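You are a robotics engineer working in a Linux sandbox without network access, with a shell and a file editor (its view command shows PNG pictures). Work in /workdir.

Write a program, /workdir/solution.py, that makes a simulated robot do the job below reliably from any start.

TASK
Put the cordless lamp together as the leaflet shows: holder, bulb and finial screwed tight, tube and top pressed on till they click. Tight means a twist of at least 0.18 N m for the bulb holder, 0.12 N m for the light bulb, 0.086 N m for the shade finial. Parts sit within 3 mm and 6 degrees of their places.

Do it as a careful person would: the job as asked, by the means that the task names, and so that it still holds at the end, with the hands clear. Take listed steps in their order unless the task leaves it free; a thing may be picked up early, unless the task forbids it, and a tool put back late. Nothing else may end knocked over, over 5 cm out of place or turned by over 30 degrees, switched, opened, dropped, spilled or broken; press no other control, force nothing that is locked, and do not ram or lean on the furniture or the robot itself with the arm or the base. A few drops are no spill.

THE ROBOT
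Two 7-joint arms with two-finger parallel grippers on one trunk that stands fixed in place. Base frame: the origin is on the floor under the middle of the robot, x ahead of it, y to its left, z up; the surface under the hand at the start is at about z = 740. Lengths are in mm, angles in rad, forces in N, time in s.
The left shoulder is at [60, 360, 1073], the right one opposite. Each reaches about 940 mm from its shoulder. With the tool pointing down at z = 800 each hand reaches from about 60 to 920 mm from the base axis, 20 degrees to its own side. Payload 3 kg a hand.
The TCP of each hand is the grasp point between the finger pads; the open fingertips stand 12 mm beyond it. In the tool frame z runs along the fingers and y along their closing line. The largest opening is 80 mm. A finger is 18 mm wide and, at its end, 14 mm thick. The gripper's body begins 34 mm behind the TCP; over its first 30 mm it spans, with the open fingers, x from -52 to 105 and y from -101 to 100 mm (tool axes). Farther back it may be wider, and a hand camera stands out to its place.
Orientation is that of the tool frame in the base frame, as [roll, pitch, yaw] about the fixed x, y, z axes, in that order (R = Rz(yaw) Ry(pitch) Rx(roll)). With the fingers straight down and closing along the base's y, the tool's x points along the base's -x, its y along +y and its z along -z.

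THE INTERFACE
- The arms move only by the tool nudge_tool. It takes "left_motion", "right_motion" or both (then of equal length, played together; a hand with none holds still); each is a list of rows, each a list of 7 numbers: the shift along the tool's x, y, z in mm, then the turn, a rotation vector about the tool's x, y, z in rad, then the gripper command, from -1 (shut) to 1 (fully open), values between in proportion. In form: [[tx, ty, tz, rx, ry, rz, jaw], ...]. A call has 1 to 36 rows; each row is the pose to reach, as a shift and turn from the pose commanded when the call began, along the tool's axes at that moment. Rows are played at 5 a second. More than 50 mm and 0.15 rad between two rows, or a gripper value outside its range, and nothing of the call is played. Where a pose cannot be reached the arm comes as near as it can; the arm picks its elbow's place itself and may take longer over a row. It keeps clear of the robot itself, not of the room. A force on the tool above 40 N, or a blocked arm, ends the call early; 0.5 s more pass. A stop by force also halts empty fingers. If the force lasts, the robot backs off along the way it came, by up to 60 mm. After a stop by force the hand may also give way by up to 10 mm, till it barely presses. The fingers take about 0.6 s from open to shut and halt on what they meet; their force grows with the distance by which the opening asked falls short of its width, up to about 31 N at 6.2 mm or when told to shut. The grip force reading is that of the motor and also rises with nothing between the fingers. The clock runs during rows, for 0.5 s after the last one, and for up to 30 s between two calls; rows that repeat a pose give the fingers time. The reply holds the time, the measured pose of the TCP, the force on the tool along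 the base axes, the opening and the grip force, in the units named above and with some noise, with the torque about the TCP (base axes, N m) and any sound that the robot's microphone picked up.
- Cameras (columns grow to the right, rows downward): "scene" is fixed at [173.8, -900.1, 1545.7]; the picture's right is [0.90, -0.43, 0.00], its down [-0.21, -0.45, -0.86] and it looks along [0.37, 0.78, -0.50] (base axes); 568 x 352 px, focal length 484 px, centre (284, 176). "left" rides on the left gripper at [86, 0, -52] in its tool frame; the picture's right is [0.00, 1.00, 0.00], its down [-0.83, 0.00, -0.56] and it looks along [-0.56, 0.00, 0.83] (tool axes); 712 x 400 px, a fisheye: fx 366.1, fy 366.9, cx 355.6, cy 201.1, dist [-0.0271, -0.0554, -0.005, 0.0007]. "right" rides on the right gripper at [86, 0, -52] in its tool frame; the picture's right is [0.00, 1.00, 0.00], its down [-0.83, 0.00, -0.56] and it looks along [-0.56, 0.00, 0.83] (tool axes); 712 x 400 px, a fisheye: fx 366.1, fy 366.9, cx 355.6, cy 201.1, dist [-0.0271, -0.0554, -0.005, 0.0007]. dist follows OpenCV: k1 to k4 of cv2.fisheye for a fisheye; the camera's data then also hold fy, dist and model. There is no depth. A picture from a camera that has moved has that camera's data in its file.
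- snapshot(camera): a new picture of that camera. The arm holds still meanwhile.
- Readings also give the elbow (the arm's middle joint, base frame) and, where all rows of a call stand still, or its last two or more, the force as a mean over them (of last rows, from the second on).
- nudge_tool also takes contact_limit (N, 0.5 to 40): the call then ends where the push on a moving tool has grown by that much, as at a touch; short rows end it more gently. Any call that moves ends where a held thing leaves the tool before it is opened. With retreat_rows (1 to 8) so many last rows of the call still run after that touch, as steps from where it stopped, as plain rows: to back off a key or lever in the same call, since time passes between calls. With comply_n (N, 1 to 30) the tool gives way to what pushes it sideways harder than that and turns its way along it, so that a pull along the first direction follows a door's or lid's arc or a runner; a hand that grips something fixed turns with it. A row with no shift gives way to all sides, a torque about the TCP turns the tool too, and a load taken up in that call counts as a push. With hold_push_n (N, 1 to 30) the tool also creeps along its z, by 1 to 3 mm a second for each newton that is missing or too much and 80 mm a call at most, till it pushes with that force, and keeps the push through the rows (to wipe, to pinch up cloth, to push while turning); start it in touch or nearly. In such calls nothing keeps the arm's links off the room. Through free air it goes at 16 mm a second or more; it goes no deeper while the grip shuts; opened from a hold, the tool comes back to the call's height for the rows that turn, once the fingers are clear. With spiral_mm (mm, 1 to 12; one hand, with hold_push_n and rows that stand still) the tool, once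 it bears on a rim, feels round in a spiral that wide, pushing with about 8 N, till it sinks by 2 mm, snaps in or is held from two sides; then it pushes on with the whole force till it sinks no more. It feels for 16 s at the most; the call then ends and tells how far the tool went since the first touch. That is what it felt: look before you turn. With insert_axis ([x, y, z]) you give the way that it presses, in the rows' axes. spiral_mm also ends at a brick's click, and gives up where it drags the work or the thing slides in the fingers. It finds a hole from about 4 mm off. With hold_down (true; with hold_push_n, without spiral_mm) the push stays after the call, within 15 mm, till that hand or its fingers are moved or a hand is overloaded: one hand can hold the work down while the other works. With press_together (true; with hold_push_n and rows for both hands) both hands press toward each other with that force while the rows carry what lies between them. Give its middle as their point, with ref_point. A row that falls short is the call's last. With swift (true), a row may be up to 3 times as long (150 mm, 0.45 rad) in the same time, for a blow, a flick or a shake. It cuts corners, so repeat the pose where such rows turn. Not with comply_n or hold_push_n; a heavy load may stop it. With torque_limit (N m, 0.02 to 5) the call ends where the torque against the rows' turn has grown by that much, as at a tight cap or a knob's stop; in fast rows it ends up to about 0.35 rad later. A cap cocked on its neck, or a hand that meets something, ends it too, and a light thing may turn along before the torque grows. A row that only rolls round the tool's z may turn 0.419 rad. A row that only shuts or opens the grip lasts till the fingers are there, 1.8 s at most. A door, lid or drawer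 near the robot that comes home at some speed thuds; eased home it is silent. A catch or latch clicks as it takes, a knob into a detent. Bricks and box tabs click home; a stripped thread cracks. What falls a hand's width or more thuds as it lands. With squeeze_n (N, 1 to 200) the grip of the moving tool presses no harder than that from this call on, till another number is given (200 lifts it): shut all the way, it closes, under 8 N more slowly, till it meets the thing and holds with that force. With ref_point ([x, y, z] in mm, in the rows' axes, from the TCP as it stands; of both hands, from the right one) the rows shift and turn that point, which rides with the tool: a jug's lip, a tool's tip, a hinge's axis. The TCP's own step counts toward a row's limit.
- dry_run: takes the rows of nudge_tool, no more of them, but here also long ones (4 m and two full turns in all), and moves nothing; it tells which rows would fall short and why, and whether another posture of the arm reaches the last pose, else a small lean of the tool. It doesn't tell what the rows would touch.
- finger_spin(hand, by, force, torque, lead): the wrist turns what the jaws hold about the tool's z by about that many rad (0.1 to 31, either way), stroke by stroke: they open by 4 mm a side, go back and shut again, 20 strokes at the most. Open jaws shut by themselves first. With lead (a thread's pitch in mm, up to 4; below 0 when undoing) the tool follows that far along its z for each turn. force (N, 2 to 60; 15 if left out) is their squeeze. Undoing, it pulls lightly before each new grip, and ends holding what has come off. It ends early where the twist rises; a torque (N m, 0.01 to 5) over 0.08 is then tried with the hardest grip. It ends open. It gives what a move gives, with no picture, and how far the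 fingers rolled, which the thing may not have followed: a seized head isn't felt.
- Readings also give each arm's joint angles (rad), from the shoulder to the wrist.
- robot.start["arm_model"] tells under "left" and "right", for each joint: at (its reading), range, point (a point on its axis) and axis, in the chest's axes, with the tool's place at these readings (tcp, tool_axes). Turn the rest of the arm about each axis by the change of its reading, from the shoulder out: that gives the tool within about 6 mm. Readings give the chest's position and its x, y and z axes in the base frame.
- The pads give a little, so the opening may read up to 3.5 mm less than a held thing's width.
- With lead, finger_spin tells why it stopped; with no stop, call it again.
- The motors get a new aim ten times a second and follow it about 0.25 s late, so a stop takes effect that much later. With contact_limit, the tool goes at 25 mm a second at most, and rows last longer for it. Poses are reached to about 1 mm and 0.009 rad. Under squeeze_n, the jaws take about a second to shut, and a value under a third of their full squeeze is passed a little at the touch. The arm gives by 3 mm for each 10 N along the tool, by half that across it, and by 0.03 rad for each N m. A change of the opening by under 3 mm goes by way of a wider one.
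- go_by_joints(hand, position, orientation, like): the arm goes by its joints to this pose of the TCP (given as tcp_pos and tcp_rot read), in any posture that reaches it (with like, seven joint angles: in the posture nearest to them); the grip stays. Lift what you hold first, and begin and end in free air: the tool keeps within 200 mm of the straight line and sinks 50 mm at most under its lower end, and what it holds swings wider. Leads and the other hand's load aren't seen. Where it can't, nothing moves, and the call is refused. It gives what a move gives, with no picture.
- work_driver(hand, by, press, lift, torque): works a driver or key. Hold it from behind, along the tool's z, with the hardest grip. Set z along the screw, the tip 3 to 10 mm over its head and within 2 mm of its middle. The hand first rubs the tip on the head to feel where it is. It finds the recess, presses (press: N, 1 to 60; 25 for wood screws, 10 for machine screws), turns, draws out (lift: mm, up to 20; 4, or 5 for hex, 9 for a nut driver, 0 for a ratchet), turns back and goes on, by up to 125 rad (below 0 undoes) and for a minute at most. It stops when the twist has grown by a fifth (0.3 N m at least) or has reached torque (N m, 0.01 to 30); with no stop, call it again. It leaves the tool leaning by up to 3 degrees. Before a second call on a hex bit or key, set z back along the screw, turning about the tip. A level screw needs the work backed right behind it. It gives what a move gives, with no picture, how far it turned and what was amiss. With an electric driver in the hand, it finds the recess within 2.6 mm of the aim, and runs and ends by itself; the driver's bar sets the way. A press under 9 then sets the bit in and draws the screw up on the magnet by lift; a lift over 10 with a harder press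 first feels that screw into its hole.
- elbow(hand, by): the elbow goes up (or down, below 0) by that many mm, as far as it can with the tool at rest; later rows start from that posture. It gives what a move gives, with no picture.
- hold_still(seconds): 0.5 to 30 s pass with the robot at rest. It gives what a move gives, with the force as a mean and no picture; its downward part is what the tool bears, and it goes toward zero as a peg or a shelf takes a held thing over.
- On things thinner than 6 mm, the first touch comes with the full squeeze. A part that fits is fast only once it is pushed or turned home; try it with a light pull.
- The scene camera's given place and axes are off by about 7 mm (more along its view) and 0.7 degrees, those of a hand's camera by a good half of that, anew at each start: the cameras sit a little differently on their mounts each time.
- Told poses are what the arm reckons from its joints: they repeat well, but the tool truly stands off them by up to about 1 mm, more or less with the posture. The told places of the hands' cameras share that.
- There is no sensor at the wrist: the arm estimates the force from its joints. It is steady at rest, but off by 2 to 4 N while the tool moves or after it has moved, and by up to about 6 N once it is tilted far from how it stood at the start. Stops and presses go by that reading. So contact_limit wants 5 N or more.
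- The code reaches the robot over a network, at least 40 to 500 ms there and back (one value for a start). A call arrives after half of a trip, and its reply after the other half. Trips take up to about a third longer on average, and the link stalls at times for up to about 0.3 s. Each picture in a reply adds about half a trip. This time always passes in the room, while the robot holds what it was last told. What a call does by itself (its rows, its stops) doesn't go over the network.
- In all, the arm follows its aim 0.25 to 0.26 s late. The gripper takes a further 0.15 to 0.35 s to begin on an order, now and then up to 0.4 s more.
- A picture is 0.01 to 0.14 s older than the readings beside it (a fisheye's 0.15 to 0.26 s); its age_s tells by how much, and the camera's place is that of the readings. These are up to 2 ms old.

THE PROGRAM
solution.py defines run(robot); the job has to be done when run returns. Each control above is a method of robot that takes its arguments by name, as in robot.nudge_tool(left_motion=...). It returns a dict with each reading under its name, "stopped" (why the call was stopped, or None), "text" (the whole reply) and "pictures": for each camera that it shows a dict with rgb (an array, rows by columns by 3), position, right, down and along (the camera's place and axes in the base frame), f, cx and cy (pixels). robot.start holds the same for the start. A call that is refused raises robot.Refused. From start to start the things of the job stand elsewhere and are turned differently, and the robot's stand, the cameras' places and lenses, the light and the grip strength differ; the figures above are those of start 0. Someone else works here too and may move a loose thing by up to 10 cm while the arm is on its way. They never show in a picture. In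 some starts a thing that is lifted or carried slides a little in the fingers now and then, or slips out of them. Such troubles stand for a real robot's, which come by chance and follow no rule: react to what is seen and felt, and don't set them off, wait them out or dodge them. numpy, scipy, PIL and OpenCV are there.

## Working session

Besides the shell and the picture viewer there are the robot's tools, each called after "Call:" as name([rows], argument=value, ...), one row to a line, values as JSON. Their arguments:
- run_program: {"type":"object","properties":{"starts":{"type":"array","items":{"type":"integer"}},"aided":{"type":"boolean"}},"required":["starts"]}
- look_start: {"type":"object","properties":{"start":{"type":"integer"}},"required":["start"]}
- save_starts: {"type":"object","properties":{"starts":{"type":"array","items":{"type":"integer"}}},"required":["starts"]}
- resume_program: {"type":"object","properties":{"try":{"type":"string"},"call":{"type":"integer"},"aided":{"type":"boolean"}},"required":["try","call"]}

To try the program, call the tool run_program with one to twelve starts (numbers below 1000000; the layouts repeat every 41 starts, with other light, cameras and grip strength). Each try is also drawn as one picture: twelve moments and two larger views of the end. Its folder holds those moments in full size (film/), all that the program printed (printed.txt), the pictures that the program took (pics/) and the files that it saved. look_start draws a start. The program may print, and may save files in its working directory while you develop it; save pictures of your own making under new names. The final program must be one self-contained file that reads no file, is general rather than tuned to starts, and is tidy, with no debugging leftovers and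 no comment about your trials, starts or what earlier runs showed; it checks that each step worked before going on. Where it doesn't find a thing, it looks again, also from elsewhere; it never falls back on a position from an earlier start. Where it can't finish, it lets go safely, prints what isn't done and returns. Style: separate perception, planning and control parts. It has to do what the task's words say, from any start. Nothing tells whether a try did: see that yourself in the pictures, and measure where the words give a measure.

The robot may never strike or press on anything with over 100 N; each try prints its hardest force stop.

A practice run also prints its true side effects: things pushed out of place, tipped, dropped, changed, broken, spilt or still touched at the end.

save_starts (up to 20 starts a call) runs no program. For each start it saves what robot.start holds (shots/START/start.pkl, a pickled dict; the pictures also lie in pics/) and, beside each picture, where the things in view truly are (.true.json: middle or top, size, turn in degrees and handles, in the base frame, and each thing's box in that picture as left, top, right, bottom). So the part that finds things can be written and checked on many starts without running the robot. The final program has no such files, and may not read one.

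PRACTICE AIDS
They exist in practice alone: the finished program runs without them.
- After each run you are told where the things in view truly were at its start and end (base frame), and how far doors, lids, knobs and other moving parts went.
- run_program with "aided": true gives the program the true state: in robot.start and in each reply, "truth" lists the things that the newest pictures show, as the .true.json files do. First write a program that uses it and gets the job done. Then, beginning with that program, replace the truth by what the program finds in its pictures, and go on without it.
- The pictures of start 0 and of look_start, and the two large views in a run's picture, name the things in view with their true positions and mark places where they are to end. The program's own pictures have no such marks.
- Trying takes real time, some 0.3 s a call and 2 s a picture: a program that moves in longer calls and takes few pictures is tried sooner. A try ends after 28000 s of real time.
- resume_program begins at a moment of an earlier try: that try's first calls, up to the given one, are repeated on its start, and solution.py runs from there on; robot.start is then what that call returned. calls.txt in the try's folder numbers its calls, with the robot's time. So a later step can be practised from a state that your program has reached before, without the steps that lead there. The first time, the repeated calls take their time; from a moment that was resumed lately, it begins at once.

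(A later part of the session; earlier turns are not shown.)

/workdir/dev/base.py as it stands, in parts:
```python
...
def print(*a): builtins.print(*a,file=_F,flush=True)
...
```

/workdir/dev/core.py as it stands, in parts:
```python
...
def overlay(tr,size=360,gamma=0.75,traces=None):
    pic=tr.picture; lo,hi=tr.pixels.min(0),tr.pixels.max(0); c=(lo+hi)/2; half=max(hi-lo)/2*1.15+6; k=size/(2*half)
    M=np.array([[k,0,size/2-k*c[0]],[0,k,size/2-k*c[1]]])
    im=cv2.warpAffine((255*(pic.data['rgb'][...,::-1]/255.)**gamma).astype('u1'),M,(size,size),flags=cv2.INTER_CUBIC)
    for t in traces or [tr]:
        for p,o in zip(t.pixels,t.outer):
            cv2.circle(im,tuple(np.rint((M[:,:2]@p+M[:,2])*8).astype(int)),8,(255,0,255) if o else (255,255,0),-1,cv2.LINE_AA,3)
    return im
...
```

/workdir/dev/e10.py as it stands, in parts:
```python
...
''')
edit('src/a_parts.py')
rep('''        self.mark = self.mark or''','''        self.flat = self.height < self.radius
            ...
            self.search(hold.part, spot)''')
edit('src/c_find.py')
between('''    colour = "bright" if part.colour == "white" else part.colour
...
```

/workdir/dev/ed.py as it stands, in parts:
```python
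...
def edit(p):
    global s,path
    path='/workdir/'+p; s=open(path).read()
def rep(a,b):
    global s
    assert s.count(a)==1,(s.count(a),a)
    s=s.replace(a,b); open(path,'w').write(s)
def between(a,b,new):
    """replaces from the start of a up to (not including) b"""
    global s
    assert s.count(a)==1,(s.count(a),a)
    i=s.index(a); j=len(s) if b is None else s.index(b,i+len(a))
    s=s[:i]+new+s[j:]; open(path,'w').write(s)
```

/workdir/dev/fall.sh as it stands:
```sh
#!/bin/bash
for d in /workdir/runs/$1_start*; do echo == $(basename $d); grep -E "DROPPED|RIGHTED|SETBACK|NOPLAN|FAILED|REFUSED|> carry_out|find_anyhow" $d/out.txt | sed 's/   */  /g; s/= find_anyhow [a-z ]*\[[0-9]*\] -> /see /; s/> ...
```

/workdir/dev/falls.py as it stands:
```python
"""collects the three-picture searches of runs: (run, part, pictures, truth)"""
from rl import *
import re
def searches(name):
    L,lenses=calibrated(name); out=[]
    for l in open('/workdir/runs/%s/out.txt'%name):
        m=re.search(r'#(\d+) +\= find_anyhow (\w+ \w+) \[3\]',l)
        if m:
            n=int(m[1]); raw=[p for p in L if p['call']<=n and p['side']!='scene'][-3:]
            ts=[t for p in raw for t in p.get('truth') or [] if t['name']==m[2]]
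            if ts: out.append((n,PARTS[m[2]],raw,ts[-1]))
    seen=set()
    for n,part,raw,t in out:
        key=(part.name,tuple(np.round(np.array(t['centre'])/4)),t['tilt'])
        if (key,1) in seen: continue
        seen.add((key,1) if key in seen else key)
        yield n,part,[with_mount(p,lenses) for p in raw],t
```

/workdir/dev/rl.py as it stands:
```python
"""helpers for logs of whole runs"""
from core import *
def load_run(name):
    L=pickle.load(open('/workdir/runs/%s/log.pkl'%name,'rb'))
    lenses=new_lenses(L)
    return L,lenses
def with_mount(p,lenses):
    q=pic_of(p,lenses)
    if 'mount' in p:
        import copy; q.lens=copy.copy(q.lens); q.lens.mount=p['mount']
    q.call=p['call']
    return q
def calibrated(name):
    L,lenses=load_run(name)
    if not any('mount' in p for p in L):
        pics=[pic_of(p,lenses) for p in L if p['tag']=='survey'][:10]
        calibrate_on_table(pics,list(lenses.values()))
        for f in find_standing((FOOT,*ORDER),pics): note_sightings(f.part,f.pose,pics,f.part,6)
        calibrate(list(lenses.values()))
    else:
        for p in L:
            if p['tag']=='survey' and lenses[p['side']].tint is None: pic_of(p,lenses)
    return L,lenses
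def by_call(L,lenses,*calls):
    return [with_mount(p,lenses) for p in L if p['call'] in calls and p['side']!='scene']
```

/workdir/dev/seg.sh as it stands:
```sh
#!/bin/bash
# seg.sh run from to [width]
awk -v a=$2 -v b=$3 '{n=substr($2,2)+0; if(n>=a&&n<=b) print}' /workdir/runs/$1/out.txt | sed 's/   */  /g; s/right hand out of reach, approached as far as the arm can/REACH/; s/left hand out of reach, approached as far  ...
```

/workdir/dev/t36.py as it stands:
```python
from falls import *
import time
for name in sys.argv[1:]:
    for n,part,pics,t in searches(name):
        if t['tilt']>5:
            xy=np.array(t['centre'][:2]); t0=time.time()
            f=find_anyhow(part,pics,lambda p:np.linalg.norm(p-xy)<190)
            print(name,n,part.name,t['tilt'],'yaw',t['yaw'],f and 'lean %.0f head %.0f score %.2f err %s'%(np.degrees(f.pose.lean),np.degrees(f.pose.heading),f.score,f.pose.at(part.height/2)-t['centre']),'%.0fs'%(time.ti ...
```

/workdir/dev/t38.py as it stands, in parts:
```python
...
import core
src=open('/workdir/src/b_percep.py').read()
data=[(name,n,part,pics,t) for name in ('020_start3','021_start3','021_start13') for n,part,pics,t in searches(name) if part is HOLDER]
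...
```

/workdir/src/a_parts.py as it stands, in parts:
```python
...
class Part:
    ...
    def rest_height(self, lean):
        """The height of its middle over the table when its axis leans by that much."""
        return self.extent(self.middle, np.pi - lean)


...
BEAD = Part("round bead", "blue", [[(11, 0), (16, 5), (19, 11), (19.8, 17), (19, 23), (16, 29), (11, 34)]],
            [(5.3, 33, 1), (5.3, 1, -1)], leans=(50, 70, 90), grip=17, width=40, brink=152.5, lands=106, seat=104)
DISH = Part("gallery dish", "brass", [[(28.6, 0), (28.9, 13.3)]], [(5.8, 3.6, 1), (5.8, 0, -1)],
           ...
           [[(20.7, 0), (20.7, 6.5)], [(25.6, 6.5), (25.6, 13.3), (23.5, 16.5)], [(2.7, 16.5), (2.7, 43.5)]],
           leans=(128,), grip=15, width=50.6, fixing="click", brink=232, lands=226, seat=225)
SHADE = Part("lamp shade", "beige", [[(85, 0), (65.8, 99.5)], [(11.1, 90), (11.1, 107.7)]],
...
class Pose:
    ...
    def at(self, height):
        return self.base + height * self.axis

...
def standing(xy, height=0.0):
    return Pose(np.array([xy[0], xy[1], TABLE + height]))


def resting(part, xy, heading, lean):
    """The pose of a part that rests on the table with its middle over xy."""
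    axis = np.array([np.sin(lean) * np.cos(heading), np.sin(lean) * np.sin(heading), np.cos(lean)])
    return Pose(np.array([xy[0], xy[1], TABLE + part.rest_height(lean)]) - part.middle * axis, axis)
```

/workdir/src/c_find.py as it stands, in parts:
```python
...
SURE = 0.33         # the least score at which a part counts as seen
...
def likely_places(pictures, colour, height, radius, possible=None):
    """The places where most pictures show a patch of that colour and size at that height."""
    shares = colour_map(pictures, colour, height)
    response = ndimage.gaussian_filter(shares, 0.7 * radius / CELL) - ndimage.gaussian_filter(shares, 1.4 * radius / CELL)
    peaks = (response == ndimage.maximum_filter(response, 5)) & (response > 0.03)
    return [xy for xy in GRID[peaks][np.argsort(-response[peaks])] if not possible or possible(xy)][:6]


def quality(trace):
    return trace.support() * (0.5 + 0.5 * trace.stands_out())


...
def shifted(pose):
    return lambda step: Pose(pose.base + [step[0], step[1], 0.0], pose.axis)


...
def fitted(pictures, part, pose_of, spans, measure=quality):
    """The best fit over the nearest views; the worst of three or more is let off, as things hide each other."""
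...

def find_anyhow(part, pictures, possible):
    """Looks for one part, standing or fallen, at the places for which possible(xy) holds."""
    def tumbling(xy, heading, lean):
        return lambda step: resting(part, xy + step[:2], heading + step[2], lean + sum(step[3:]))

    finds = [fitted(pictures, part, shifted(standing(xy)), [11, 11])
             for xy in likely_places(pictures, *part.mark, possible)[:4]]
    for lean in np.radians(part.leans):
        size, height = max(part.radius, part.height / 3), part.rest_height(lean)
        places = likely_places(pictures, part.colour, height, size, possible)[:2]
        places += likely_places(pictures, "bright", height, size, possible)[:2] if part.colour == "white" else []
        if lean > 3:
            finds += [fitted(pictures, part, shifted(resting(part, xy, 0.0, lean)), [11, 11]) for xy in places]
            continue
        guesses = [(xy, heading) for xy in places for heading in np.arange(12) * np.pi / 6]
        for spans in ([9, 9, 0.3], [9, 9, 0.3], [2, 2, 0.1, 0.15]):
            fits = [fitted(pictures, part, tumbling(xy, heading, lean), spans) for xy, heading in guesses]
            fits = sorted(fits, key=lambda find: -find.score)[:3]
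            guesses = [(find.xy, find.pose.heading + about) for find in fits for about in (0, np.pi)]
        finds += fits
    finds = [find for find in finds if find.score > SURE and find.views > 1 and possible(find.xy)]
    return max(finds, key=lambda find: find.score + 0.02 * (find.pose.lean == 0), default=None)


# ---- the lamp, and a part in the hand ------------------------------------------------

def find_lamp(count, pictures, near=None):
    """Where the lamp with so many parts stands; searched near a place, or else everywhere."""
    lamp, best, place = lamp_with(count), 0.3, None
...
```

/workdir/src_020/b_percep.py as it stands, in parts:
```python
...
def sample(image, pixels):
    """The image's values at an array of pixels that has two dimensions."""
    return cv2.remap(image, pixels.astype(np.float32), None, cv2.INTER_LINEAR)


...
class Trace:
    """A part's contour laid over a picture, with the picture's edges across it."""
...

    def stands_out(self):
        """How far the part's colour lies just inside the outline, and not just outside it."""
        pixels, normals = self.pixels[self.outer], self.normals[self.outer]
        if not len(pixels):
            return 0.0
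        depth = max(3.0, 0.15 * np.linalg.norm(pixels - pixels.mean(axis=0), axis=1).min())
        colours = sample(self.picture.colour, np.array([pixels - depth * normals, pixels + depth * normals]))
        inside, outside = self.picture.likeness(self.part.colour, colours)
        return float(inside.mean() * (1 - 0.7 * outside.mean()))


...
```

Call:
run_program(starts=[2,5,7,10], aided=true)

```text
start 2: the program ran to its end; ended at 456 s after 251 calls; force stops 0; side effects: none; picture: runs/022_start2/film.png
truly, at the start (base frame, mm): seat disc middle [627.0, 353.0, 747.0], turned -85.0 degrees; pear vase middle [789.0, 346.0, 769.0], turned 48.0 degrees; spacer ring middle [675.0, 435.0, 745.0], turned -113.0 degrees; round bead middle [722.0, 516.0, 757.0], turned -32.0 degrees; gallery dish middle [643.0, 219.0, 747.0], turned -146.0 degrees; lamp shade middle [723.0, -234.0, 794.0], turned -98.0 degrees; bulb holder middle [514.0, 410.0, 756.0], turned -6.0 degrees; light bulb middle [615.0, -67.0, 770.0], turned 111.0 degrees; opal tube middle [736.0, -19.0, 785.0], turned 99.0 degrees; studded top middle [835.0, 14.0, 762.0], turned -97.0 degrees; shade finial middle [582.0, 41.0, 754.0], turned 59.0 degrees; espresso spoon middle [607.0, -487.0, 755.0], turned -90.0 degrees; espresso spoon middle [643.0, -487.0, 755.0], turned -90.0 degrees; espresso cup middle [710.0, -506.0, 768.0], turned -90.0 degrees; espresso cup middle [710.0, -400.0, 768.0], turned -90.0 degrees; sugar pot middle [793.0, -517.0, 762.0], turned -90.0 degrees
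truly, at the end (base frame, mm): seat disc middle [451.0, 140.0, 747.0], turned -165.0 degrees; pear vase middle [789.0, 346.0, 769.0], turned 48.0 degrees; spacer ring middle [594.0, 398.0, 745.0], turned -104.0 degrees; round bead middle [722.0, 516.0, 757.0], turned -32.0 degrees; gallery dish middle [643.0, 219.0, 747.0], turned -146.0 degrees; lamp shade middle [723.0, -234.0, 794.0], turned -98.0 degrees; bulb holder middle [561.0, 363.0, 756.0], turned -100.0 degrees; light bulb middle [615.0, -67.0, 770.0], turned 111.0 degrees; opal tube middle [521.0, -152.0, 785.0], turned -105.0 degrees; studded top middle [835.0, 14.0, 762.0], turned -97.0 degrees; shade finial middle [582.0, 41.0, 754.0], turned 59.0 degrees; espresso spoon middle [607.0, -487.0, 755.0], turned -90.0 degrees; espresso spoon middle [643.0, -487.0, 755.0], turned -90.0 degrees

start 5: the program ran to its end; ended at 601 s after 286 calls; force stops 1, the hardest at 40 N; side effects: none; picture: runs/022_start5/film.png
truly, at the start (base frame, mm): seat disc middle [630.0, 221.0, 747.0], turned 140.0 degrees; pear vase middle [628.0, 388.0, 769.0], turned -13.0 degrees; spacer ring middle [681.0, 454.0, 745.0], turned 86.0 degrees; round bead middle [798.0, 318.0, 757.0], turned 89.0 degrees; gallery dish middle [524.0, 482.0, 747.0], turned 48.0 degrees; lamp shade middle [713.0, -181.0, 794.0], turned -82.0 degrees; bulb holder middle [845.0, 396.0, 756.0], turned 49.0 degrees; light bulb middle [544.0, 148.0, 770.0], turned 6.0 degrees; opal tube middle [456.0, -136.0, 785.0], turned -120.0 degrees; studded top middle [760.0, -34.0, 762.0], turned 6.0 degrees; shade finial middle [484.0, -49.0, 754.0], turned 122.0 degrees
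truly, at the end (base frame, mm): seat disc middle [630.0, 221.0, 747.0], turned 140.0 degrees; pear vase middle [741.0, 341.0, 769.0], turned -169.0 degrees; spacer ring middle [681.0, 454.0, 745.0], turned 86.0 degrees; round bead middle [498.0, 300.0, 757.0], turned 97.0 degrees; gallery dish middle [446.0, 450.0, 747.0], turned 51.0 degrees; lamp shade middle [713.0, -181.0, 794.0], turned -82.0 degrees; bulb holder middle [845.0, 396.0, 756.0], turned 49.0 degrees; light bulb middle [484.0, 183.0, 770.0], turned -96.0 degrees; opal tube middle [456.0, -136.0, 785.0], turned -120.0 degrees; studded top middle [420.0, 60.0, 762.0], turned -105.0 degrees; shade finial middle [484.0, -49.0, 754.0], turned 122.0 degrees; lamp foot middle [728.0, 100.0, 816.0], turned -90.0 degrees; espresso spoon middle [607.0, -487.0, 755.0], turned -90.0 degrees; espresso spoon middle [643.0, -487.0, 755.0], turned -90.0 degrees

start 7: the program ran to its end; ended at 844 s after 450 calls; force stops 0; side effects: none; picture: runs/022_start7/film.png
truly, at the start (base frame, mm): seat disc middle [740.0, 396.0, 747.0], turned -154.0 degrees; pear vase middle [591.0, 127.0, 769.0], turned 162.0 degrees; spacer ring middle [785.0, 149.0, 745.0], turned 76.0 degrees; round bead middle [609.0, 237.0, 757.0], turned -127.0 degrees; gallery dish middle [505.0, -65.0, 747.0], turned 64.0 degrees; lamp shade middle [676.0, -248.0, 794.0], turned -88.0 degrees; bulb holder middle [497.0, 343.0, 756.0], turned -144.0 degrees; light bulb middle [443.0, -234.0, 770.0], turned -72.0 degrees; opal tube middle [675.0, -387.0, 785.0], turned -154.0 degrees; studded top middle [493.0, -156.0, 762.0], turned 166.0 degrees; shade finial middle [758.0, -109.0, 754.0], turned 1.0 degrees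; lamp foot middle [678.0, 0.0, 816.0], turned -90.0 degrees; leaflet middle [923.0, 54.0, 873.0], turned -88.0 degrees; espresso cup middle [660.0, -500.0, 768.0], turned -90.0 degrees
truly, at the end (base frame, mm): seat disc middle [740.0, 396.0, 747.0], turned -154.0 degrees; pear vase middle [477.0, 195.0, 769.0], turned -171.0 degrees; spacer ring middle [785.0, 149.0, 745.0], turned 76.0 degrees; round bead middle [644.0, 279.0, 760.0], turned -24.0 degrees; gallery dish middle [482.0, -80.0, 747.0], turned -78.0 degrees; lamp shade middle [676.0, -248.0, 794.0], turned -88.0 degrees; bulb holder middle [497.0, 343.0, 756.0], turned -144.0 degrees; light bulb middle [442.0, -217.0, 770.0], turned 100.0 degrees; opal tube middle [675.0, -387.0, 785.0], turned -154.0 degrees; studded top middle [434.0, 53.0, 762.0], turned -114.0 degrees; shade finial middle [758.0, -109.0, 754.0], turned 1.0 degrees; espresso cup middle [660.0, -500.0, 768.0], turned -90.0 degrees; espresso spoon middle [557.0, -587.0, 755.0], turned -90.0 degrees; espresso spoon middle [593.0, -587.0, 755.0], turned -90.0 degrees; lamp foot middle [678.0, 0.0, 816.0], turned -90.0 degrees; espresso cup middle [660.0, -606.0, 768.0], turned -90.0 degrees

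start 10: the program ran to its end; ended at 642 s after 345 calls; force stops 0; side effects: none; picture: runs/022_start10/film.png
truly, at the start (base frame, mm): seat disc middle [789.0, 445.0, 747.0], turned 149.0 degrees; pear vase middle [675.0, 353.0, 769.0], turned 123.0 degrees; spacer ring middle [707.0, 232.0, 745.0], turned -92.0 degrees; round bead middle [563.0, 46.0, 757.0], turned -149.0 degrees; gallery dish middle [538.0, 245.0, 747.0], turned 79.0 degrees; lamp shade middle [716.0, -258.0, 794.0], turned 165.0 degrees; bulb holder middle [704.0, 154.0, 756.0], turned 82.0 degrees; light bulb middle [664.0, -110.0, 770.0], turned 80.0 degrees; opal tube middle [442.0, 140.0, 785.0], turned -65.0 degrees; studded top middle [540.0, -372.0, 762.0], turned 110.0 degrees; shade finial middle [773.0, -96.0, 754.0], turned 145.0 degrees; lamp foot middle [678.0, 50.0, 816.0], turned -90.0 degrees; espresso cup middle [660.0, -450.0, 768.0], turned -90.0 degrees; leaflet middle [937.0, 50.0, 873.0], turned -90.0 degrees
truly, at the end (base frame, mm): seat disc middle [499.0, -221.0, 747.0], turned 66.0 degrees; pear vase middle [675.0, 353.0, 769.0], turned 123.0 degrees; spacer ring middle [461.0, 361.0, 745.0], turned 179.0 degrees; round bead middle [563.0, 46.0, 757.0], turned -149.0 degrees; gallery dish middle [538.0, 245.0, 747.0], turned 79.0 degrees; lamp shade middle [716.0, -258.0, 794.0], turned 165.0 degrees; bulb holder middle [439.0, -83.0, 756.0], turned -98.0 degrees; light bulb middle [664.0, -110.0, 770.0], turned 80.0 degrees; opal tube middle [400.0, 78.0, 785.0], turned -66.0 degrees; studded top middle [540.0, -372.0, 762.0], turned 110.0 degrees; shade finial middle [773.0, -96.0, 754.0], turned 145.0 degrees; espresso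 spoon middle [557.0, -537.0, 755.0], turned -90.0 degrees; espresso spoon middle [593.0, -537.0, 755.0], turned -90.0 degrees; lamp foot middle [678.0, 50.0, 816.0], turned -90.0 degrees; espresso cup middle [660.0, -450.0, 768.0], turned -90.0 degrees; espresso cup middle [660.0, -556.0, 768.0], turned -90.0 degrees
```

```bash
cd /workdir; dev/fall.sh 022 | awk '{k=$0; sub(/^[#0-9]* +/,"",k); t=k; sub(/.*TRUTH/,"",t); if(k ~ /^see/ && t==last) next; last=t; print}'; grep -n "STOP" runs/022_start5/out.txt | grep -v "changed by as" | cut -c1-220 | sed 's/   */ /g'
```

```text
== 022_start10
0  see opal tube <[400.  79.1 740. ] lean 0 head 0> 0.66 TRUTH [400, 78]  tilt0
0  FAILED the opal tube was not where it had been
#70  DROPPED seat disc at [ 460. -180.]
#85  see seat disc <[ 422.2 -181.4  753. ] lean 180 head 0> 0.76 TRUTH [422, -182]  tilt180
#86  (seat disc right c101.6 <[ 422.2 -181.4  756.7] y26 t48> -> [ 500. -220.] y-72 t-45)
#109  see seat disc <[ 515.  -259.8  753. ] lean 180 head 0> 0.73 TRUTH [515, -260]  tilt180
#110  (seat disc right c102.1 <[ 515.  -259.8  756.7] y102 t48> -> [ 500. -220.] y-72 t-45)
#135  see seat disc <[ 504.  -212.1  766.9] lean 88 head -69> 0.58 TRUTH [507, -219]  tilt90
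#136  (seat disc right c15 <[ 509.9 -227.1  770.7] y111 t-32> -> [ 500. -220.] y48 t49)
#157  see seat disc <[ 500.  -220.7  740. ] lean 0 head 0> 0.66 TRUTH [499, -221]  tilt0
#163  RIGHTED seat disc 3 <[ 499.9 -220.7  740. ] lean 0 head 0> TRUTH [499, -221]  tilt0
#181  DROPPED bulb holder at [440. -80.]
#192  see bulb holder <[510.3 -38.7 771. ] lean 180 head 0> 0.76 TRUTH [510, -39]  tilt180
#204  (bulb holder left c59.3 <[510.5 -38.6 756.6] y18 t-24> -> [440. -80.] y-109 t49)
#233  see bulb holder <[ 434.1 -100.2  753.5] lean 88 head 72> 0.69 TRUTH [438, -86]  tilt90
37  (bulb holder left c16.4 <[442.7 -74.  758. ] y-108 t-24> -> [440. -80.] y-109 t57)
#264  see bulb holder <[439.5 -83.3 740. ] lean 0 head 0> 0.79 TRUTH [439, -83]  tilt0
#270  RIGHTED bulb holder 2 <[439.7 -83.2 740. ] lean 0 head 0> TRUTH [439, -83]  tilt0
#289  DROPPED spacer ring at [460. 360.]
01  see spacer ring <[445.  355.1 756.4] lean 89 head -43> 0.79 TRUTH [449, 351]  tilt90
02  (spacer ring left c14.7 <[457.3 343.4 759.3] y-43 t48> -> [460. 360.] y-90 t-26)
#333  see spacer ring <[460.7 360.8 740. ] lean 0 head 0> 0.82 TRUTH [461, 361]  tilt0
45  RIGHTED spacer ring 1 <[460.7 360.7 740. ] lean 0 head 0> TRUTH [461, 361]  tilt0
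== 022_start2
#44  DROPPED opal tube at [ 500. -160.]
#52  see opal tube <[ 502.5 -151.  766.2] lean 91 head 69> 0.67 TRUTH [520, -108]  tilt90
#64  (opal tube left c24 <[529.2 -80.1 769.1] y-111 t-4> -> [ 500. -160.] y40 t69)
#91  see opal tube <[ 520.4 -153.5  740. ] lean 0 head 0> 0.68 TRUTH [521, -152]  tilt0
#97  RIGHTED opal tube 1 <[ 520.3 -153.2  740. ] lean 0 head 0> TRUTH [521, -152]  tilt0
#117  DROPPED seat disc at [480. 160.]
#125  see seat disc <[495.1 190.1 753. ] lean 180 head 0> 0.81 TRUTH [496, 190]  tilt180
#126  (seat disc left c69.5 <[495.1 190.1 756.6] y69 t-24> -> [480. 160.] y-115 t87)
#152  see seat disc <[450.3 140.4 740. ] lean 0 head 0> 0.81 TRUTH [451, 140]  tilt0
#160  RIGHTED seat disc 1 <[450.4 140.5 740. ] lean 0 head 0> TRUTH [451, 140]  tilt0
77  DROPPED bulb holder at [560. 360.]
#183  see bulb holder <[471.6 445.  753.6] lean 90 head -168> 0.57 TRUTH [457, 441]  tilt90
#196  (bulb holder left c13.3 <[469.6 444.1 756.7] y12 t48> -> [560. 360.] y-90 t-32)
#223  see bulb holder <[560.3 362.9 740. ] lean 0 head 0> 0.85 TRUTH [561, 363]  tilt0
#231  RIGHTED bulb holder 1 <[560.5 363.2 740. ] lean 0 head 0> TRUTH [561, 363]  tilt0
#246  see spacer ring <[593.9 398.  740. ] lean 0 head 0> 0.78 TRUTH [594, 398]  tilt0
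#246  FAILED the spacer ring was not where it had been
== 022_start5
#45  FAILED the right arm did not get through
#75  see gallery dish <[445.7 450.2 740. ] lean 0 head 0> 0.71 TRUTH [446, 450]  tilt0
#75  FAILED the gallery dish was not where it had been
#98  DROPPED round bead at [500. 300.]
#106  see round bead <[490.1 315.5 754.1] lean 70 head -8> 0.65 TRUTH [506, 313]  tilt67
#107  (round bead left c10.1 <[508.5 313.  763. ] y-8 t40> -> [500. 300.] y82 t-26)
#135  see round bead <[498.1 300.3 740. ] lean 0 head 0> 0.80 TRUTH [498, 300]  tilt0
#135  RIGHTED round bead 1 <[498.1 300.3 740. ] lean 0 head 0> TRUTH [498, 300]  tilt0
#151  DROPPED pear vase at [720. 340.]
#160  see pear vase <[722.8 323.1 753.9] lean 47 head 78> 0.60 TRUTH [727, 344]  tilt46
#161  (pear vase left c6.4 <[726.8 342.6 774.6] y-102 t-24> -> [740. 340.] y28 t23)
#186  see pear vase <[741. 341. 740.] lean 0 head 0> 0.60 TRUTH [741, 341]  tilt0
#186  RIGHTED pear vase 1 <[741. 341. 740.] lean 0 head 0> TRUTH [741, 341]  tilt0
#200  DROPPED light bulb at [480. 180.]
#206  see light bulb <[659.9  84.  759.2] lean 93 head 119> 0.53 TRUTH [647, 110]  tilt95
#213  (light bulb left c21.8 <[639.7 122.  761.1] y-61 t-20> -> [480. 180.] y7 t68)
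#230  see light bulb <[660.2  83.8 758.5] lean 92 head 119> 0.62 TRUTH [647, 110]  tilt95
#230  SETBACK the light bulb could not be gripped
#231  (light bulb left c54.8 <[643.7 114.2 761.5] y-16 t0> -> [480. 180.] y-23 t0)
#254  see light bulb <[510.5 144.  757.1] lean 90 head 123> 0.64 TRUTH [495, 169]  tilt95
#255  (light bulb left c17 <[487.1 180.8 761. ] y-57 t-24> -> [480. 180.] y67 t62)
#278  see light bulb <[483.9 183.5 740. ] lean 0 head 0> 0.72 TRUTH [484, 183]  tilt0
#286  RIGHTED light bulb 3 <[484.  183.7 740. ] lean 0 head 0> TRUTH [484, 183]  tilt0
== 022_start7
#52  DROPPED studded top at [440.  80.]
#60  see studded top <[442.8  42.8 768.7] lean 125 head -3> 0.35 TRUTH [446, 42]  tilt180
#65  (studded top right c26 <[457.  41.9 763.7] y177 t-28> -> [420.  60.] y19 t55)
#81  see studded top <[442.7  43.4 769. ] lean 128 head 1> 0.35 TRUTH [446, 42]  tilt180
#81  SETBACK the studded top was not where it had been
#93  (studded top left c32.7 <[456.2  43.6 763.4] y-179 t-24> -> [440.  80.] y-66 t56)
#105  see studded top <[443.1  42.8 768.9] lean 128 head 2> 0.35 TRUTH [446, 42]  tilt180
#105  SETBACK the studded top was not where it had been
#113  (studded top left c30.2 <[456.8  43.3 763.2] y-178 t-28> -> [440.  80.] y-126 t59)
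#125  see studded top <[444.1  45.8 768.7] lean 125 head -50> 0.37 TRUTH [446, 42]  tilt180
#125  SETBACK the studded top was not where it had been
#126  (studded top left c25.2 <[453.9  33.9 762.5] y-50 t52> -> [440.  80.] y-126 t-31)
#151  see studded top <[453.  32.8 768.8] lean 128 head 155> 0.54 TRUTH [438, 39]  tilt129
#155  (studded top right c25.9 <[440.6  38.6 763.2] y-25 t-28> -> [420.  60.] y-41 t59)
#184  see studded top <[434.3  54.  740. ] lean 0 head 0> 0.79 TRUTH [434, 53]  tilt0
#190  RIGHTED studded top 5 <[434.4  53.7 740. ] lean 0 head 0> TRUTH [434, 53]  tilt0
#207  DROPPED gallery dish at [ 440. -100.]
18  see gallery dish <[482.8 -79.5 740. ] lean 0 head 0> 0.72 TRUTH [482, -80]  tilt0
#224  RIGHTED gallery dish 0 <[482.8 -79.3 740. ] lean 0 head 0> TRUTH [482, -80]  tilt0
#242  DROPPED round bead at [640. 280.]
48  see round bead <[610.3 284.1 755.1] lean 73 head -34> 0.90 TRUTH [624, 274]  tilt48
49  (round bead left c9.6 <[626.3 273.4 762.6] y-34 t48> -> [640. 280.] y-98 t-25)
#270  see round bead <[632.4 280.5 748.6] lean 48 head -5> 0.85 TRUTH [644, 279]  tilt113
#270  RIGHTED round bead 1 <[632.4 280.5 748.6] lean 48 head -5> TRUTH [644, 279]  tilt113
#284  DROPPED pear vase at [500. 200.]
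#290  see pear vase <[477.6 195.4 740. ] lean 0 head 0> 0.62 TRUTH [477, 195]  tilt0
#298  RIGHTED pear vase 0 <[477.6 195.6 740. ] lean 0 head 0> TRUTH [477, 195]  tilt0
#316  DROPPED light bulb at [ 440. -220.]
#331  see light bulb <[ 504.2 -110.  759.5] lean 93 head -69> 0.66 TRUTH [516, -137]  tilt95
#343  (light bulb left c54.8 <[ 516.8 -141.6  761.6] y-22 t-4> -> [ 440. -220.] y-87 t-4)
#375  see light bulb <[ 462.1 -185.3  758.4] lean 91 head -131> 0.77 TRUTH [443, -208]  tilt95
#376  (light bulb right c48.5 <[ 434.9 -217.  761.3] y49 t4> -> [ 480. -220.] y18 t4)
#400  see light bulb <[ 512.4 -209.  758.1] lean 91 head -161> 0.73 TRUTH [485, -219]  tilt95
#404  (light bulb left c13.4 <[ 470.9 -223.1  760.8] y19 t-28> -> [ 440. -220.] y33 t60)
#438  see light bulb <[ 442.6 -217.  740. ] lean 0 head 0> 0.75 TRUTH [442, -217]  tilt0
50  RIGHTED light bulb 3 <[ 442.5 -217.  740. ] lean 0 head 0> TRUTH [442, -217]  tilt0
41: 96.2 #45 . r 18 [412.6 66.4 805.2] F [0.9, -2.6, 5.0] w 50.2 38.1 j2.23,1.36,-1.12 e-63 STOP:stopped in row 18 (right hand): the force on the tool passed its limit 
```

```bash
cd /workdir/dev; grep "find_anyhow round" ../runs/022_start7/out.txt | sed 's/   */ /g' | cut -c1-170; cat > t37.py <<'E'
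from falls import *
rows=[]
for name in ('021_start3','022_start5','022_start7'):
    for n,part,pics,t in searches(name):
        if part is BEAD:
            xy=np.array(t['centre'][:2]); f=find_anyhow(part,pics,lambda p:np.linalg.norm(p-xy)<190)
            print(name,n,t['tilt'],t['yaw'],np.degrees([f.pose.lean,f.pose.heading]),f.score,fitted(pics,part,shifted(standing(xy)),[11,11]).score)
            rows.append(np.hstack([overlay(Trace(p,part,f.pose),220,0.55) for p in pics]))
rows+=[rows[-1]*0]*(len(rows)%2)
cv2.imwrite('x.png',np.vstack([np.hstack(rows[i:i+2]) for i in range(0,len(rows),2)]))
E
python3 t37.py; cd ..; dev/seg.sh 022_start5 41 50 | cut -c1-210
```

```text
 454.0 #248 = find_anyhow round bead [3] -> round bead <[610.3 284.1 755.1] lean 73 head -34> 0.90 TRUTH [624.0, 274.0] z[734.0, 786.0] tilt48
 499.6 #270 = find_anyhow round bead [3] -> round bead <[632.4 280.5 748.6] lean 48 head -5> 0.85 TRUTH [644.0, 279.0] z[727.0, 793.0] tilt113
021_start3 251 67 -178.0 [  91.9  -112.54] 0.7194980873423626 0.5868278204261843
021_start3 276 180 166.0 [0. 0.] 0.7650855885676248 0.7471422892328814
021_start3 282 180 166.0 [0. 0.] 0.7665769158831741 0.7581461836903762
022_start5 106 67 23.0 [69.98 -7.61] 0.653217993402122 0.43091972650254384
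022_start5 135 0 97.0 [0. 0.] 0.7986632057451781 0.7966101274957663
022_start7 248 48 9.0 [ 73.4  -33.78] 0.8975927976530029 0.6274344843854318
022_start7 270 113 -24.0 [48.13 -4.94] 0.848841851619091 0.6649751064073709
  82.7 #41  . r 8 {'contact_limit': 8.0} [759.9 -33.9 757.9] F [0.7, -1.8, 2.7] w 75.0 0.1 j0.56,1.16,-0.02 e-190  
  85.0 #42  . r 1  [759.9 -33.9 758.2] F [1.0, -1.7, 2.8] w 50.2 37.8 j0.56,1.16,-0.02 e-190  
  85.0 #43  = depth_in_hand studded top [-10.9  0.  14.6] [ 0.6  0.  -0.8] -> -1.12 TRUTH [760.0, -34.0] z[740.0, 784.0] tilt0
  85.0 #43  = take  -> -1.12 
  91.2 #44  . r 21  [560.7  23.4 994.2] F [2.2, -1.0, 1.9] w 50.2 38.1 j0.58,0.20,0.07 e-276  
  96.2 #45  . r 18  [412.6  66.4 805.2] F [0.9, -2.6, 5.0] w 50.2 38.1 j2.23,1.36,-1.12 e-63 STOP: 18 (right hand):  passed its limit 
  96.2 #45  FAILED the right arm did not get through
  96.2 #45  > let_go 
  97.4 #46  . l 1  [ 400.1  329.9 1059.8] F [-0.9, 1.0, 1.0] w 80.0 0.0 j0.09,-0.64,0.00 e371  
  97.4 #46  > put_aside right
  97.4 #47  .dry every row is in reach
  97.4 #47  > set_down right [420.  60.] 0.34 0.65
 100.2 #48  . r 6  [ 411.7  66.4 1024. ] F [0.6, -2.5, 4.8] w 50.2 38.0 j2.40,1.15,-1.48 e-103  
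 101.3 #49  . r go_by_joints  [ 412.8  66.2 1023.5] F [0.5, -2.5, 5.4] w 50.2 37.8 j2.40,1.15,-1.48 e-103  
 106.8 #50  . r 22  [420.6  60.8 799.9] F [-0.7, 0.5, -2.1] w 50.2 37.6 j1.37,0.93,-0.73 e-86  
```

View /workdir/dev/x.png

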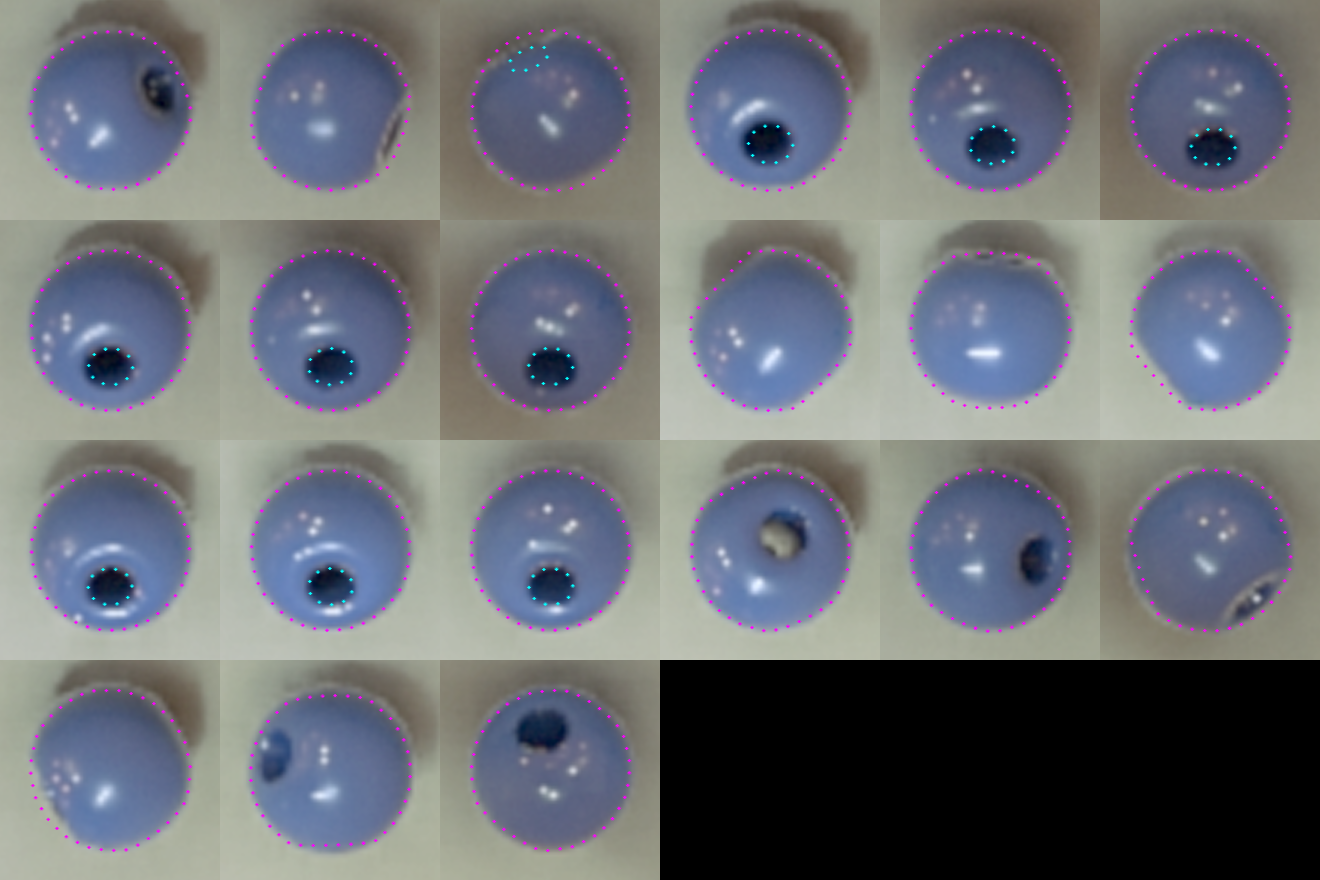

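```bash
cd /workdir/dev; cat > e12.py <<'E'
from ed import *
edit('src/b_percep.py')
rep('''    def stands_out(self):''','''    def shows_hole(self):
        """How much the brightness changes across the lines inside the outline, from 0 to 1."""
        pixels, normals = self.pixels[~self.outer], self.normals[~self.outer]
        if len(pixels) < 6:
            return 0.0
        inside, outside = sample(self.picture.colour, np.array([pixels - 1.5 * normals, pixels + 1.5 * normals]))
        return float(min(1.0, abs(np.mean(outside[:, 0] - inside[:, 0]))))

    def stands_out(self):''')
edit('src/c_find.py')
between('''def find_anyhow(''','''# ---- the lamp, and a part''','''def find_anyhow(part, pictures, possible):
    """Looks for one part, standing or fallen, at the places for which possible(xy) holds."""
    def trial(xy, heading, lean, spans):
        def pose_of(step):
            step = np.r_[step, 0.0, 0.0]
            return resting(part, xy + step[:2], heading + step[2], lean + step[3])

        return fitted(pictures, part, pose_of, spans, lambda trace: quality(trace) + 0.3 * trace.shows_hole())

    finds = [trial(xy, 0.0, 0.0, [11, 11]) for xy in likely_places(pictures, *part.mark, possible)[:4]]
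    for lean in np.radians(part.leans):
        size, height = max(part.radius, part.height / 3), part.rest_height(lean)
        places = likely_places(pictures, part.colour, height, size, possible)[:2]
        if part.colour == "white":
            places += likely_places(pictures, "bright", height, size, possible)[:2]
        if lean > 3:
            finds += [trial(xy, 0.0, lean, [11, 11]) for xy in places]
            continue
        guesses = list(itertools.product(places, np.arange(12) * np.pi / 6))
        for spans in ([9, 9, 0.3], [9, 9, 0.3], [2, 2, 0.1, 0.15]):
            best = sorted((trial(*guess, lean, spans) for guess in guesses), key=lambda find: -find.score)[:3]
            guesses = [(find.xy, find.pose.heading + about) for find in best for about in (0, np.pi)]
        finds += best
    finds = [find for find in finds if find.score > SURE and find.views > 1 and possible(find.xy)]
    return max(finds, key=lambda find: find.score + 0.02 * (find.pose.lean == 0), default=None)


''')
edit('src/a_parts.py')
rep("leans=(50, 70, 90)","leans=(48, 67, 90)")
rep("leans=(128,)","leans=(128, 180)")
edit('dev/t36.py')
rep("if t['tilt']>5:","if 1:")
rep("f.pose.at(part.height/2)-t['centre'])","(f.pose.at(part.height/2)-t['centre']).round())")
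rep("'yaw',t['yaw'],","")
E
python3 e12.py
(python3 t36.py 015_start0 015_start2 015_start4 020_start3 020_start14 021_start3 022_start2 022_start5 > s1.txt &  python3 t36.py 021_start8 021_start13 021_start14 022_start7 022_start10 > s2.txt; wait); cat s1.txt s2.txt | sed 's/_start/_/; s/\. *\]/]/; s/\. / /g' | awk '{print $3,$4,$5,"|",$7,$9,$11,"|",$13,$14,$15,$16,$1,$2}' | sort | awk '{printf "%s%s",$0,(NR%2?"   ##  ":"\n")}'
```

```text
bulb holder 0 | 0 0 1.02 | [ 1 -0 -0] 022_10 270   ##  bulb holder 0 | 0 0 1.06 | [ 0 -0 -0] 022_10 264
bulb holder 0 | 0 0 1.07 | [-1 -0 -0] 3s 021_13 88   ##  bulb holder 0 | 0 0 1.08 | [ 0 0 -0] 020_3 185
bulb holder 0 | 0 0 1.08 | [-2 -0 -0] 2s 021_13 96   ##  bulb holder 0 | 0 0 1.10 | [ 0 0 -0] 020_3 179
bulb holder 0 | 0 0 1.10 | [ 0 0 -0] 021_3 133   ##  bulb holder 0 | 0 0 1.11 | [ 0 0 -0] 021_3 127
bulb holder 0 | 0 0 1.12 | [-1 0 -0] 2s 022_2 231   ##  bulb holder 0 | 0 0 1.13 | [-1 -0 -0] 3s 022_2 223
bulb holder 180 | 180 0 1.06 | [ 0 0 -0] 022_10 192   ##  bulb holder 180 | 180 0 1.08 | [ 0 0 -0] 022_10 200
bulb holder 180 | 180 0 1.13 | [ 1 -0 -0] 020_3 119   ##  bulb holder 90 | 88 72 0.89 | [1 1 0] 2s 022_10 233
bulb holder 90 | 90 -168 0.57 | [-1 1 -0] 2s 022_2 183   ##  bulb holder 90 | 90 12 0.94 | [-1 0 -0] 2s 022_2 195
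bulb holder 91 | 90 -132 0.97 | [ 0 -1 -0] 020_3 65   ##  bulb holder 91 | 90 -132 1.01 | [ 1 -0 -0] 020_3 57
bulb holder 91 | 90 -139 0.91 | [-1 -0 -0] 2s 021_13 57   ##  bulb holder 91 | 90 -140 0.89 | [ 1 -0 -0] 021_3 93
bulb holder 91 | 90 -150 0.85 | [ 1 -1 -0] 021_3 63   ##  bulb holder 91 | 91 -150 1.00 | [ 2 -0 -0] 021_3 57
bulb holder 91 | 91 -53 0.98 | [ 1 0 -0] 020_3 146   ##  bulb holder 91 | 91 41 0.75 | [-1 -0 -0] 3s 021_13 63
gallery dish 0 | 0 0 0.73 | [ 1 1 -0] 022_7 218   ##  gallery dish 0 | 0 0 0.82 | [ 0 0 -0] 021_3 310
gallery dish 0 | 0 0 0.84 | [ 0 0 -0] 021_3 302   ##  gallery dish 0 | 0 0 0.84 | [ 1 1 -0] 022_7 224
gallery dish 0 | 0 0 0.89 | [-0 0 -0] 3s 022_5 75   ##  gallery dish 0 | 0 0 0.89 | [-1 1 -0] 3s 021_13 209
gallery dish 0 | 0 0 0.90 | [-1 1 -0] 3s 021_13 203   ##  lamp shade 0 | 0 0 0.67 | [-0 -0 -0] 0s 015_0 325
light bulb 0 | 0 0 0.69 | [-0 -0 0] 8s 020_14 218   ##  light bulb 0 | 0 0 0.70 | [0 1 0] 8s 022_5 286
light bulb 0 | 0 0 0.72 | [-0 1 0] 9s 022_5 278   ##  light bulb 0 | 0 0 0.73 | [ 0 -1 0] 021_14 93
light bulb 0 | 0 0 0.74 | [0 0 0] 9s 022_7 450   ##  light bulb 0 | 0 0 0.75 | [0 1 0] 9s 021_8 100
light bulb 0 | 0 0 0.75 | [1 0 0] 7s 022_7 438   ##  light bulb 76 | 77 -130 0.70 | [-2 1 0] 8s 021_8 62
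light bulb 76 | 77 -131 0.64 | [-1 1 0] 8s 021_8 68   ##  light bulb 76 | 77 11 0.60 | [ 1 -1 0] 020_14 187
light bulb 76 | 77 11 0.64 | [ 1 -1 0] 020_14 193   ##  light bulb 90 | 87 -170 0.56 | [-0 -1 0] 8s 021_14 61
light bulb 90 | 88 -171 0.64 | [-1 -1 0] 9s 021_14 67   ##  light bulb 95 | 90 -14 0.55 | [-0 -0 0] 8s 020_14 127
light bulb 95 | 90 123 0.64 | [-1 1 0] 8s 022_5 254   ##  light bulb 95 | 91 -131 0.77 | [-1 -0 1] 9s 022_7 375
light bulb 95 | 91 -14 0.56 | [-0 -0 0] 9s 020_14 139   ##  light bulb 95 | 91 -161 0.73 | [-1 0 1] 9s 022_7 400
light bulb 95 | 91 119 0.63 | [-1 1 1] 9s 022_5 212   ##  light bulb 95 | 91 35 0.70 | [0 0 1] 9s 020_14 61
light bulb 95 | 92 -67 0.74 | [-0 -1 1] 9s 022_7 339   ##  light bulb 95 | 93 -69 0.66 | [-1 -1 1] 8s 022_7 331
light bulb 95 | 93 119 0.54 | [-2 1 1] 6s 022_5 206   ##  light bulb 95 | 93 36 0.57 | [-0 0 1] 7s 020_14 73
light bulb 95 | 93 52 0.54 | [-0 1 1] 8s 020_14 102   ##  opal tube 0 | 0 0 0.93 | [-0 1 -0] 4s 022_10 50
opal tube 0 | 0 0 0.97 | [-1 -1 -0] 5s 022_2 91   ##  opal tube 0 | 0 0 0.98 | [-1 -1 -0] 6s 022_2 97
opal tube 90 | 90 -2 0.77 | [ 0 -0 0] 021_14 155   ##  opal tube 90 | 90 -2 0.81 | [ 1 -1 0] 021_14 115
opal tube 90 | 90 12 0.81 | [-0 1 0] 6s 021_8 168   ##  opal tube 90 | 90 12 0.89 | [-0 1 0] 5s 021_8 128
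opal tube 90 | 91 69 0.74 | [-2 -1 0] 6s 022_2 60   ##  opal tube 90 | 91 69 0.78 | [-2 -1 1] 6s 022_2 52
pear vase 0 | 0 0 0.86 | [-0 0 -0] 3s 022_5 186   ##  pear vase 0 | 0 0 0.88 | [ 1 1 -0] 021_3 188
pear vase 0 | 0 0 0.88 | [ 1 1 -0] 021_3 194   ##  pear vase 0 | 0 0 0.92 | [ 1 0 -0] 022_7 290
pear vase 0 | 0 0 0.94 | [ 1 1 -0] 022_7 298   ##  pear vase 108 | 108 93 0.63 | [1 2 1] 3s 021_3 164
pear vase 108 | 108 94 0.56 | [1 2 1] 3s 021_3 158   ##  pear vase 46 | 46 115 0.75 | [-0 0 -0] 4s 020_3 250
pear vase 46 | 46 117 0.69 | [-0 0 -1] 5s 020_3 266   ##  pear vase 46 | 47 78 0.73 | [ 0 -0 -1] 022_5 160
pear vase 46 | 54 -29 0.59 | [ 1 0 -1] 020_3 224   ##  pear vase 46 | 54 -30 0.58 | [ 1 -0 -1] 020_3 208
round bead 0 | 0 0 1.10 | [0 0 0] 4s 022_5 135   ##  round bead 0 | 0 0 1.13 | [-1 -0 0] 4s 021_13 170
round bead 0 | 0 0 1.14 | [-1 -0 0] 4s 021_13 178   ##  round bead 113 | 73 5 0.86 | [ 0 0 -0] 022_7 270
round bead 180 | 0 0 1.04 | [-0 0 0] 3s 021_3 276   ##  round bead 180 | 0 0 1.04 | [-0 0 0] 4s 021_3 282
round bead 48 | 49 98 0.98 | [-0 1 -0] 4s 022_7 248   ##  round bead 67 | 62 58 0.75 | [-0 0 -0] 4s 021_3 251
round bead 67 | 66 -10 0.66 | [ 0 0 -0] 022_5 106   ##  seat disc 0 | 0 0 0.80 | [ 1 0 -0] 022_10 163
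seat disc 0 | 0 0 0.82 | [ 1 0 -0] 022_10 157   ##  seat disc 0 | 0 0 0.93 | [-0 1 -0] 2s 021_8 883
seat disc 0 | 0 0 0.96 | [-1 0 -0] 3s 015_4 47   ##  seat disc 0 | 0 0 1.02 | [-0 -0 -0] 3s 015_2 53
seat disc 0 | 0 0 1.03 | [-0 0 -0] 2s 015_2 47   ##  seat disc 0 | 0 0 1.04 | [-0 0 -0] 3s 021_8 871
seat disc 0 | 0 0 1.04 | [-1 0 -0] 2s 022_2 152   ##  seat disc 0 | 0 0 1.06 | [-1 1 -0] 2s 022_2 160
seat disc 180 | 180 0 0.90 | [ 0 -1 0] 021_14 973   ##  seat disc 180 | 180 0 0.91 | [-0 -1 0] 3s 021_14 942
seat disc 180 | 180 0 0.91 | [-0 0 0] 3s 022_10 109   ##  seat disc 180 | 180 0 0.93 | [ 0 -0 0] 021_14 1039
seat disc 180 | 180 0 0.93 | [ 0 -1 0] 021_14 1006   ##  seat disc 180 | 180 0 0.96 | [ 0 -0 0] 021_14 1045
seat disc 180 | 180 0 0.99 | [ 0 -0 0] 021_14 866   ##  seat disc 180 | 180 0 1.00 | [ 0 -0 0] 021_14 858
seat disc 180 | 180 0 1.00 | [0 1 0] 2s 022_10 85   ##  seat disc 180 | 180 0 1.02 | [-1 0 0] 3s 022_2 125
seat disc 90 | 88 -69 0.67 | [-1 1 1] 3s 022_10 135   ##  shade finial 0 | 0 0 0.82 | [-1 0 -0] 2s 021_8 816
shade finial 0 | 0 0 0.86 | [-1 -0 -0] 2s 021_8 804   ##  shade finial 0 | 0 0 0.87 | [ 0 -0 -0] 021_14 783
shade finial 0 | 0 0 0.88 | [ 0 -0 -0] 021_14 789   ##  shade finial 90 | 89 86 0.90 | [-1 1 -0] 2s 021_8 772
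shade finial 90 | 90 -70 0.86 | [ 1 -1 -0] 021_14 747   ##  shade finial 90 | 91 -70 0.81 | [ 1 -1 -1] 021_14 759
shade finial 90 | 91 83 1.00 | [-1 1 -1] 2s 021_8 760   ##  spacer ring 0 | 0 0 0.89 | [-0 1 0] 2s 021_8 843
spacer ring 0 | 0 0 0.93 | [-0 1 0] 2s 021_8 849   ##  spacer ring 0 | 0 0 0.96 | [-0 -0 0] 2s 015_2 107
spacer ring 0 | 0 0 0.99 | [-0 -0 0] 1s 022_10 345   ##  spacer ring 0 | 0 0 1.01 | [-0 -0 0] 1s 022_10 333
spacer ring 0 | 0 0 1.06 | [-0 -0 0] 2s 022_2 246   ##  spacer ring 180 | 0 0 0.95 | [ 1 -0 0] 021_14 832
spacer ring 180 | 0 0 1.00 | [ 1 -0 0] 021_14 820   ##  spacer ring 90 | 89 -43 0.97 | [-0 0 1] 1s 022_10 301
studded top 0 | 0 0 0.80 | [-1 -1 -0] 3s 021_13 143   ##  studded top 0 | 0 0 0.83 | [ 1 -0 -0] 020_3 348
studded top 0 | 0 0 0.84 | [ 0 1 -0] 022_7 184   ##  studded top 0 | 0 0 0.84 | [-1 -1 -0] 3s 021_13 137
studded top 0 | 0 0 0.85 | [ 1 -0 -0] 020_3 342   ##  studded top 0 | 0 0 0.86 | [ 1 -0 -0] 021_3 225
studded top 0 | 0 0 0.87 | [ 0 1 -0] 022_7 190   ##  studded top 0 | 0 0 0.88 | [ 1 -0 -0] 021_3 219
studded top 0 | 0 0 0.89 | [ 0 -0 -0] 015_2 303   ##  studded top 0 | 0 0 0.90 | [ 0 -0 -0] 015_2 280
studded top 129 | 128 155 0.57 | [-0 1 -0] 3s 022_7 151   ##  studded top 180 | 180 0 0.75 | [-1 1 -0] 3s 022_7 60
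studded top 180 | 180 0 0.81 | [-0 1 -0] 3s 022_7 81   ##  
```

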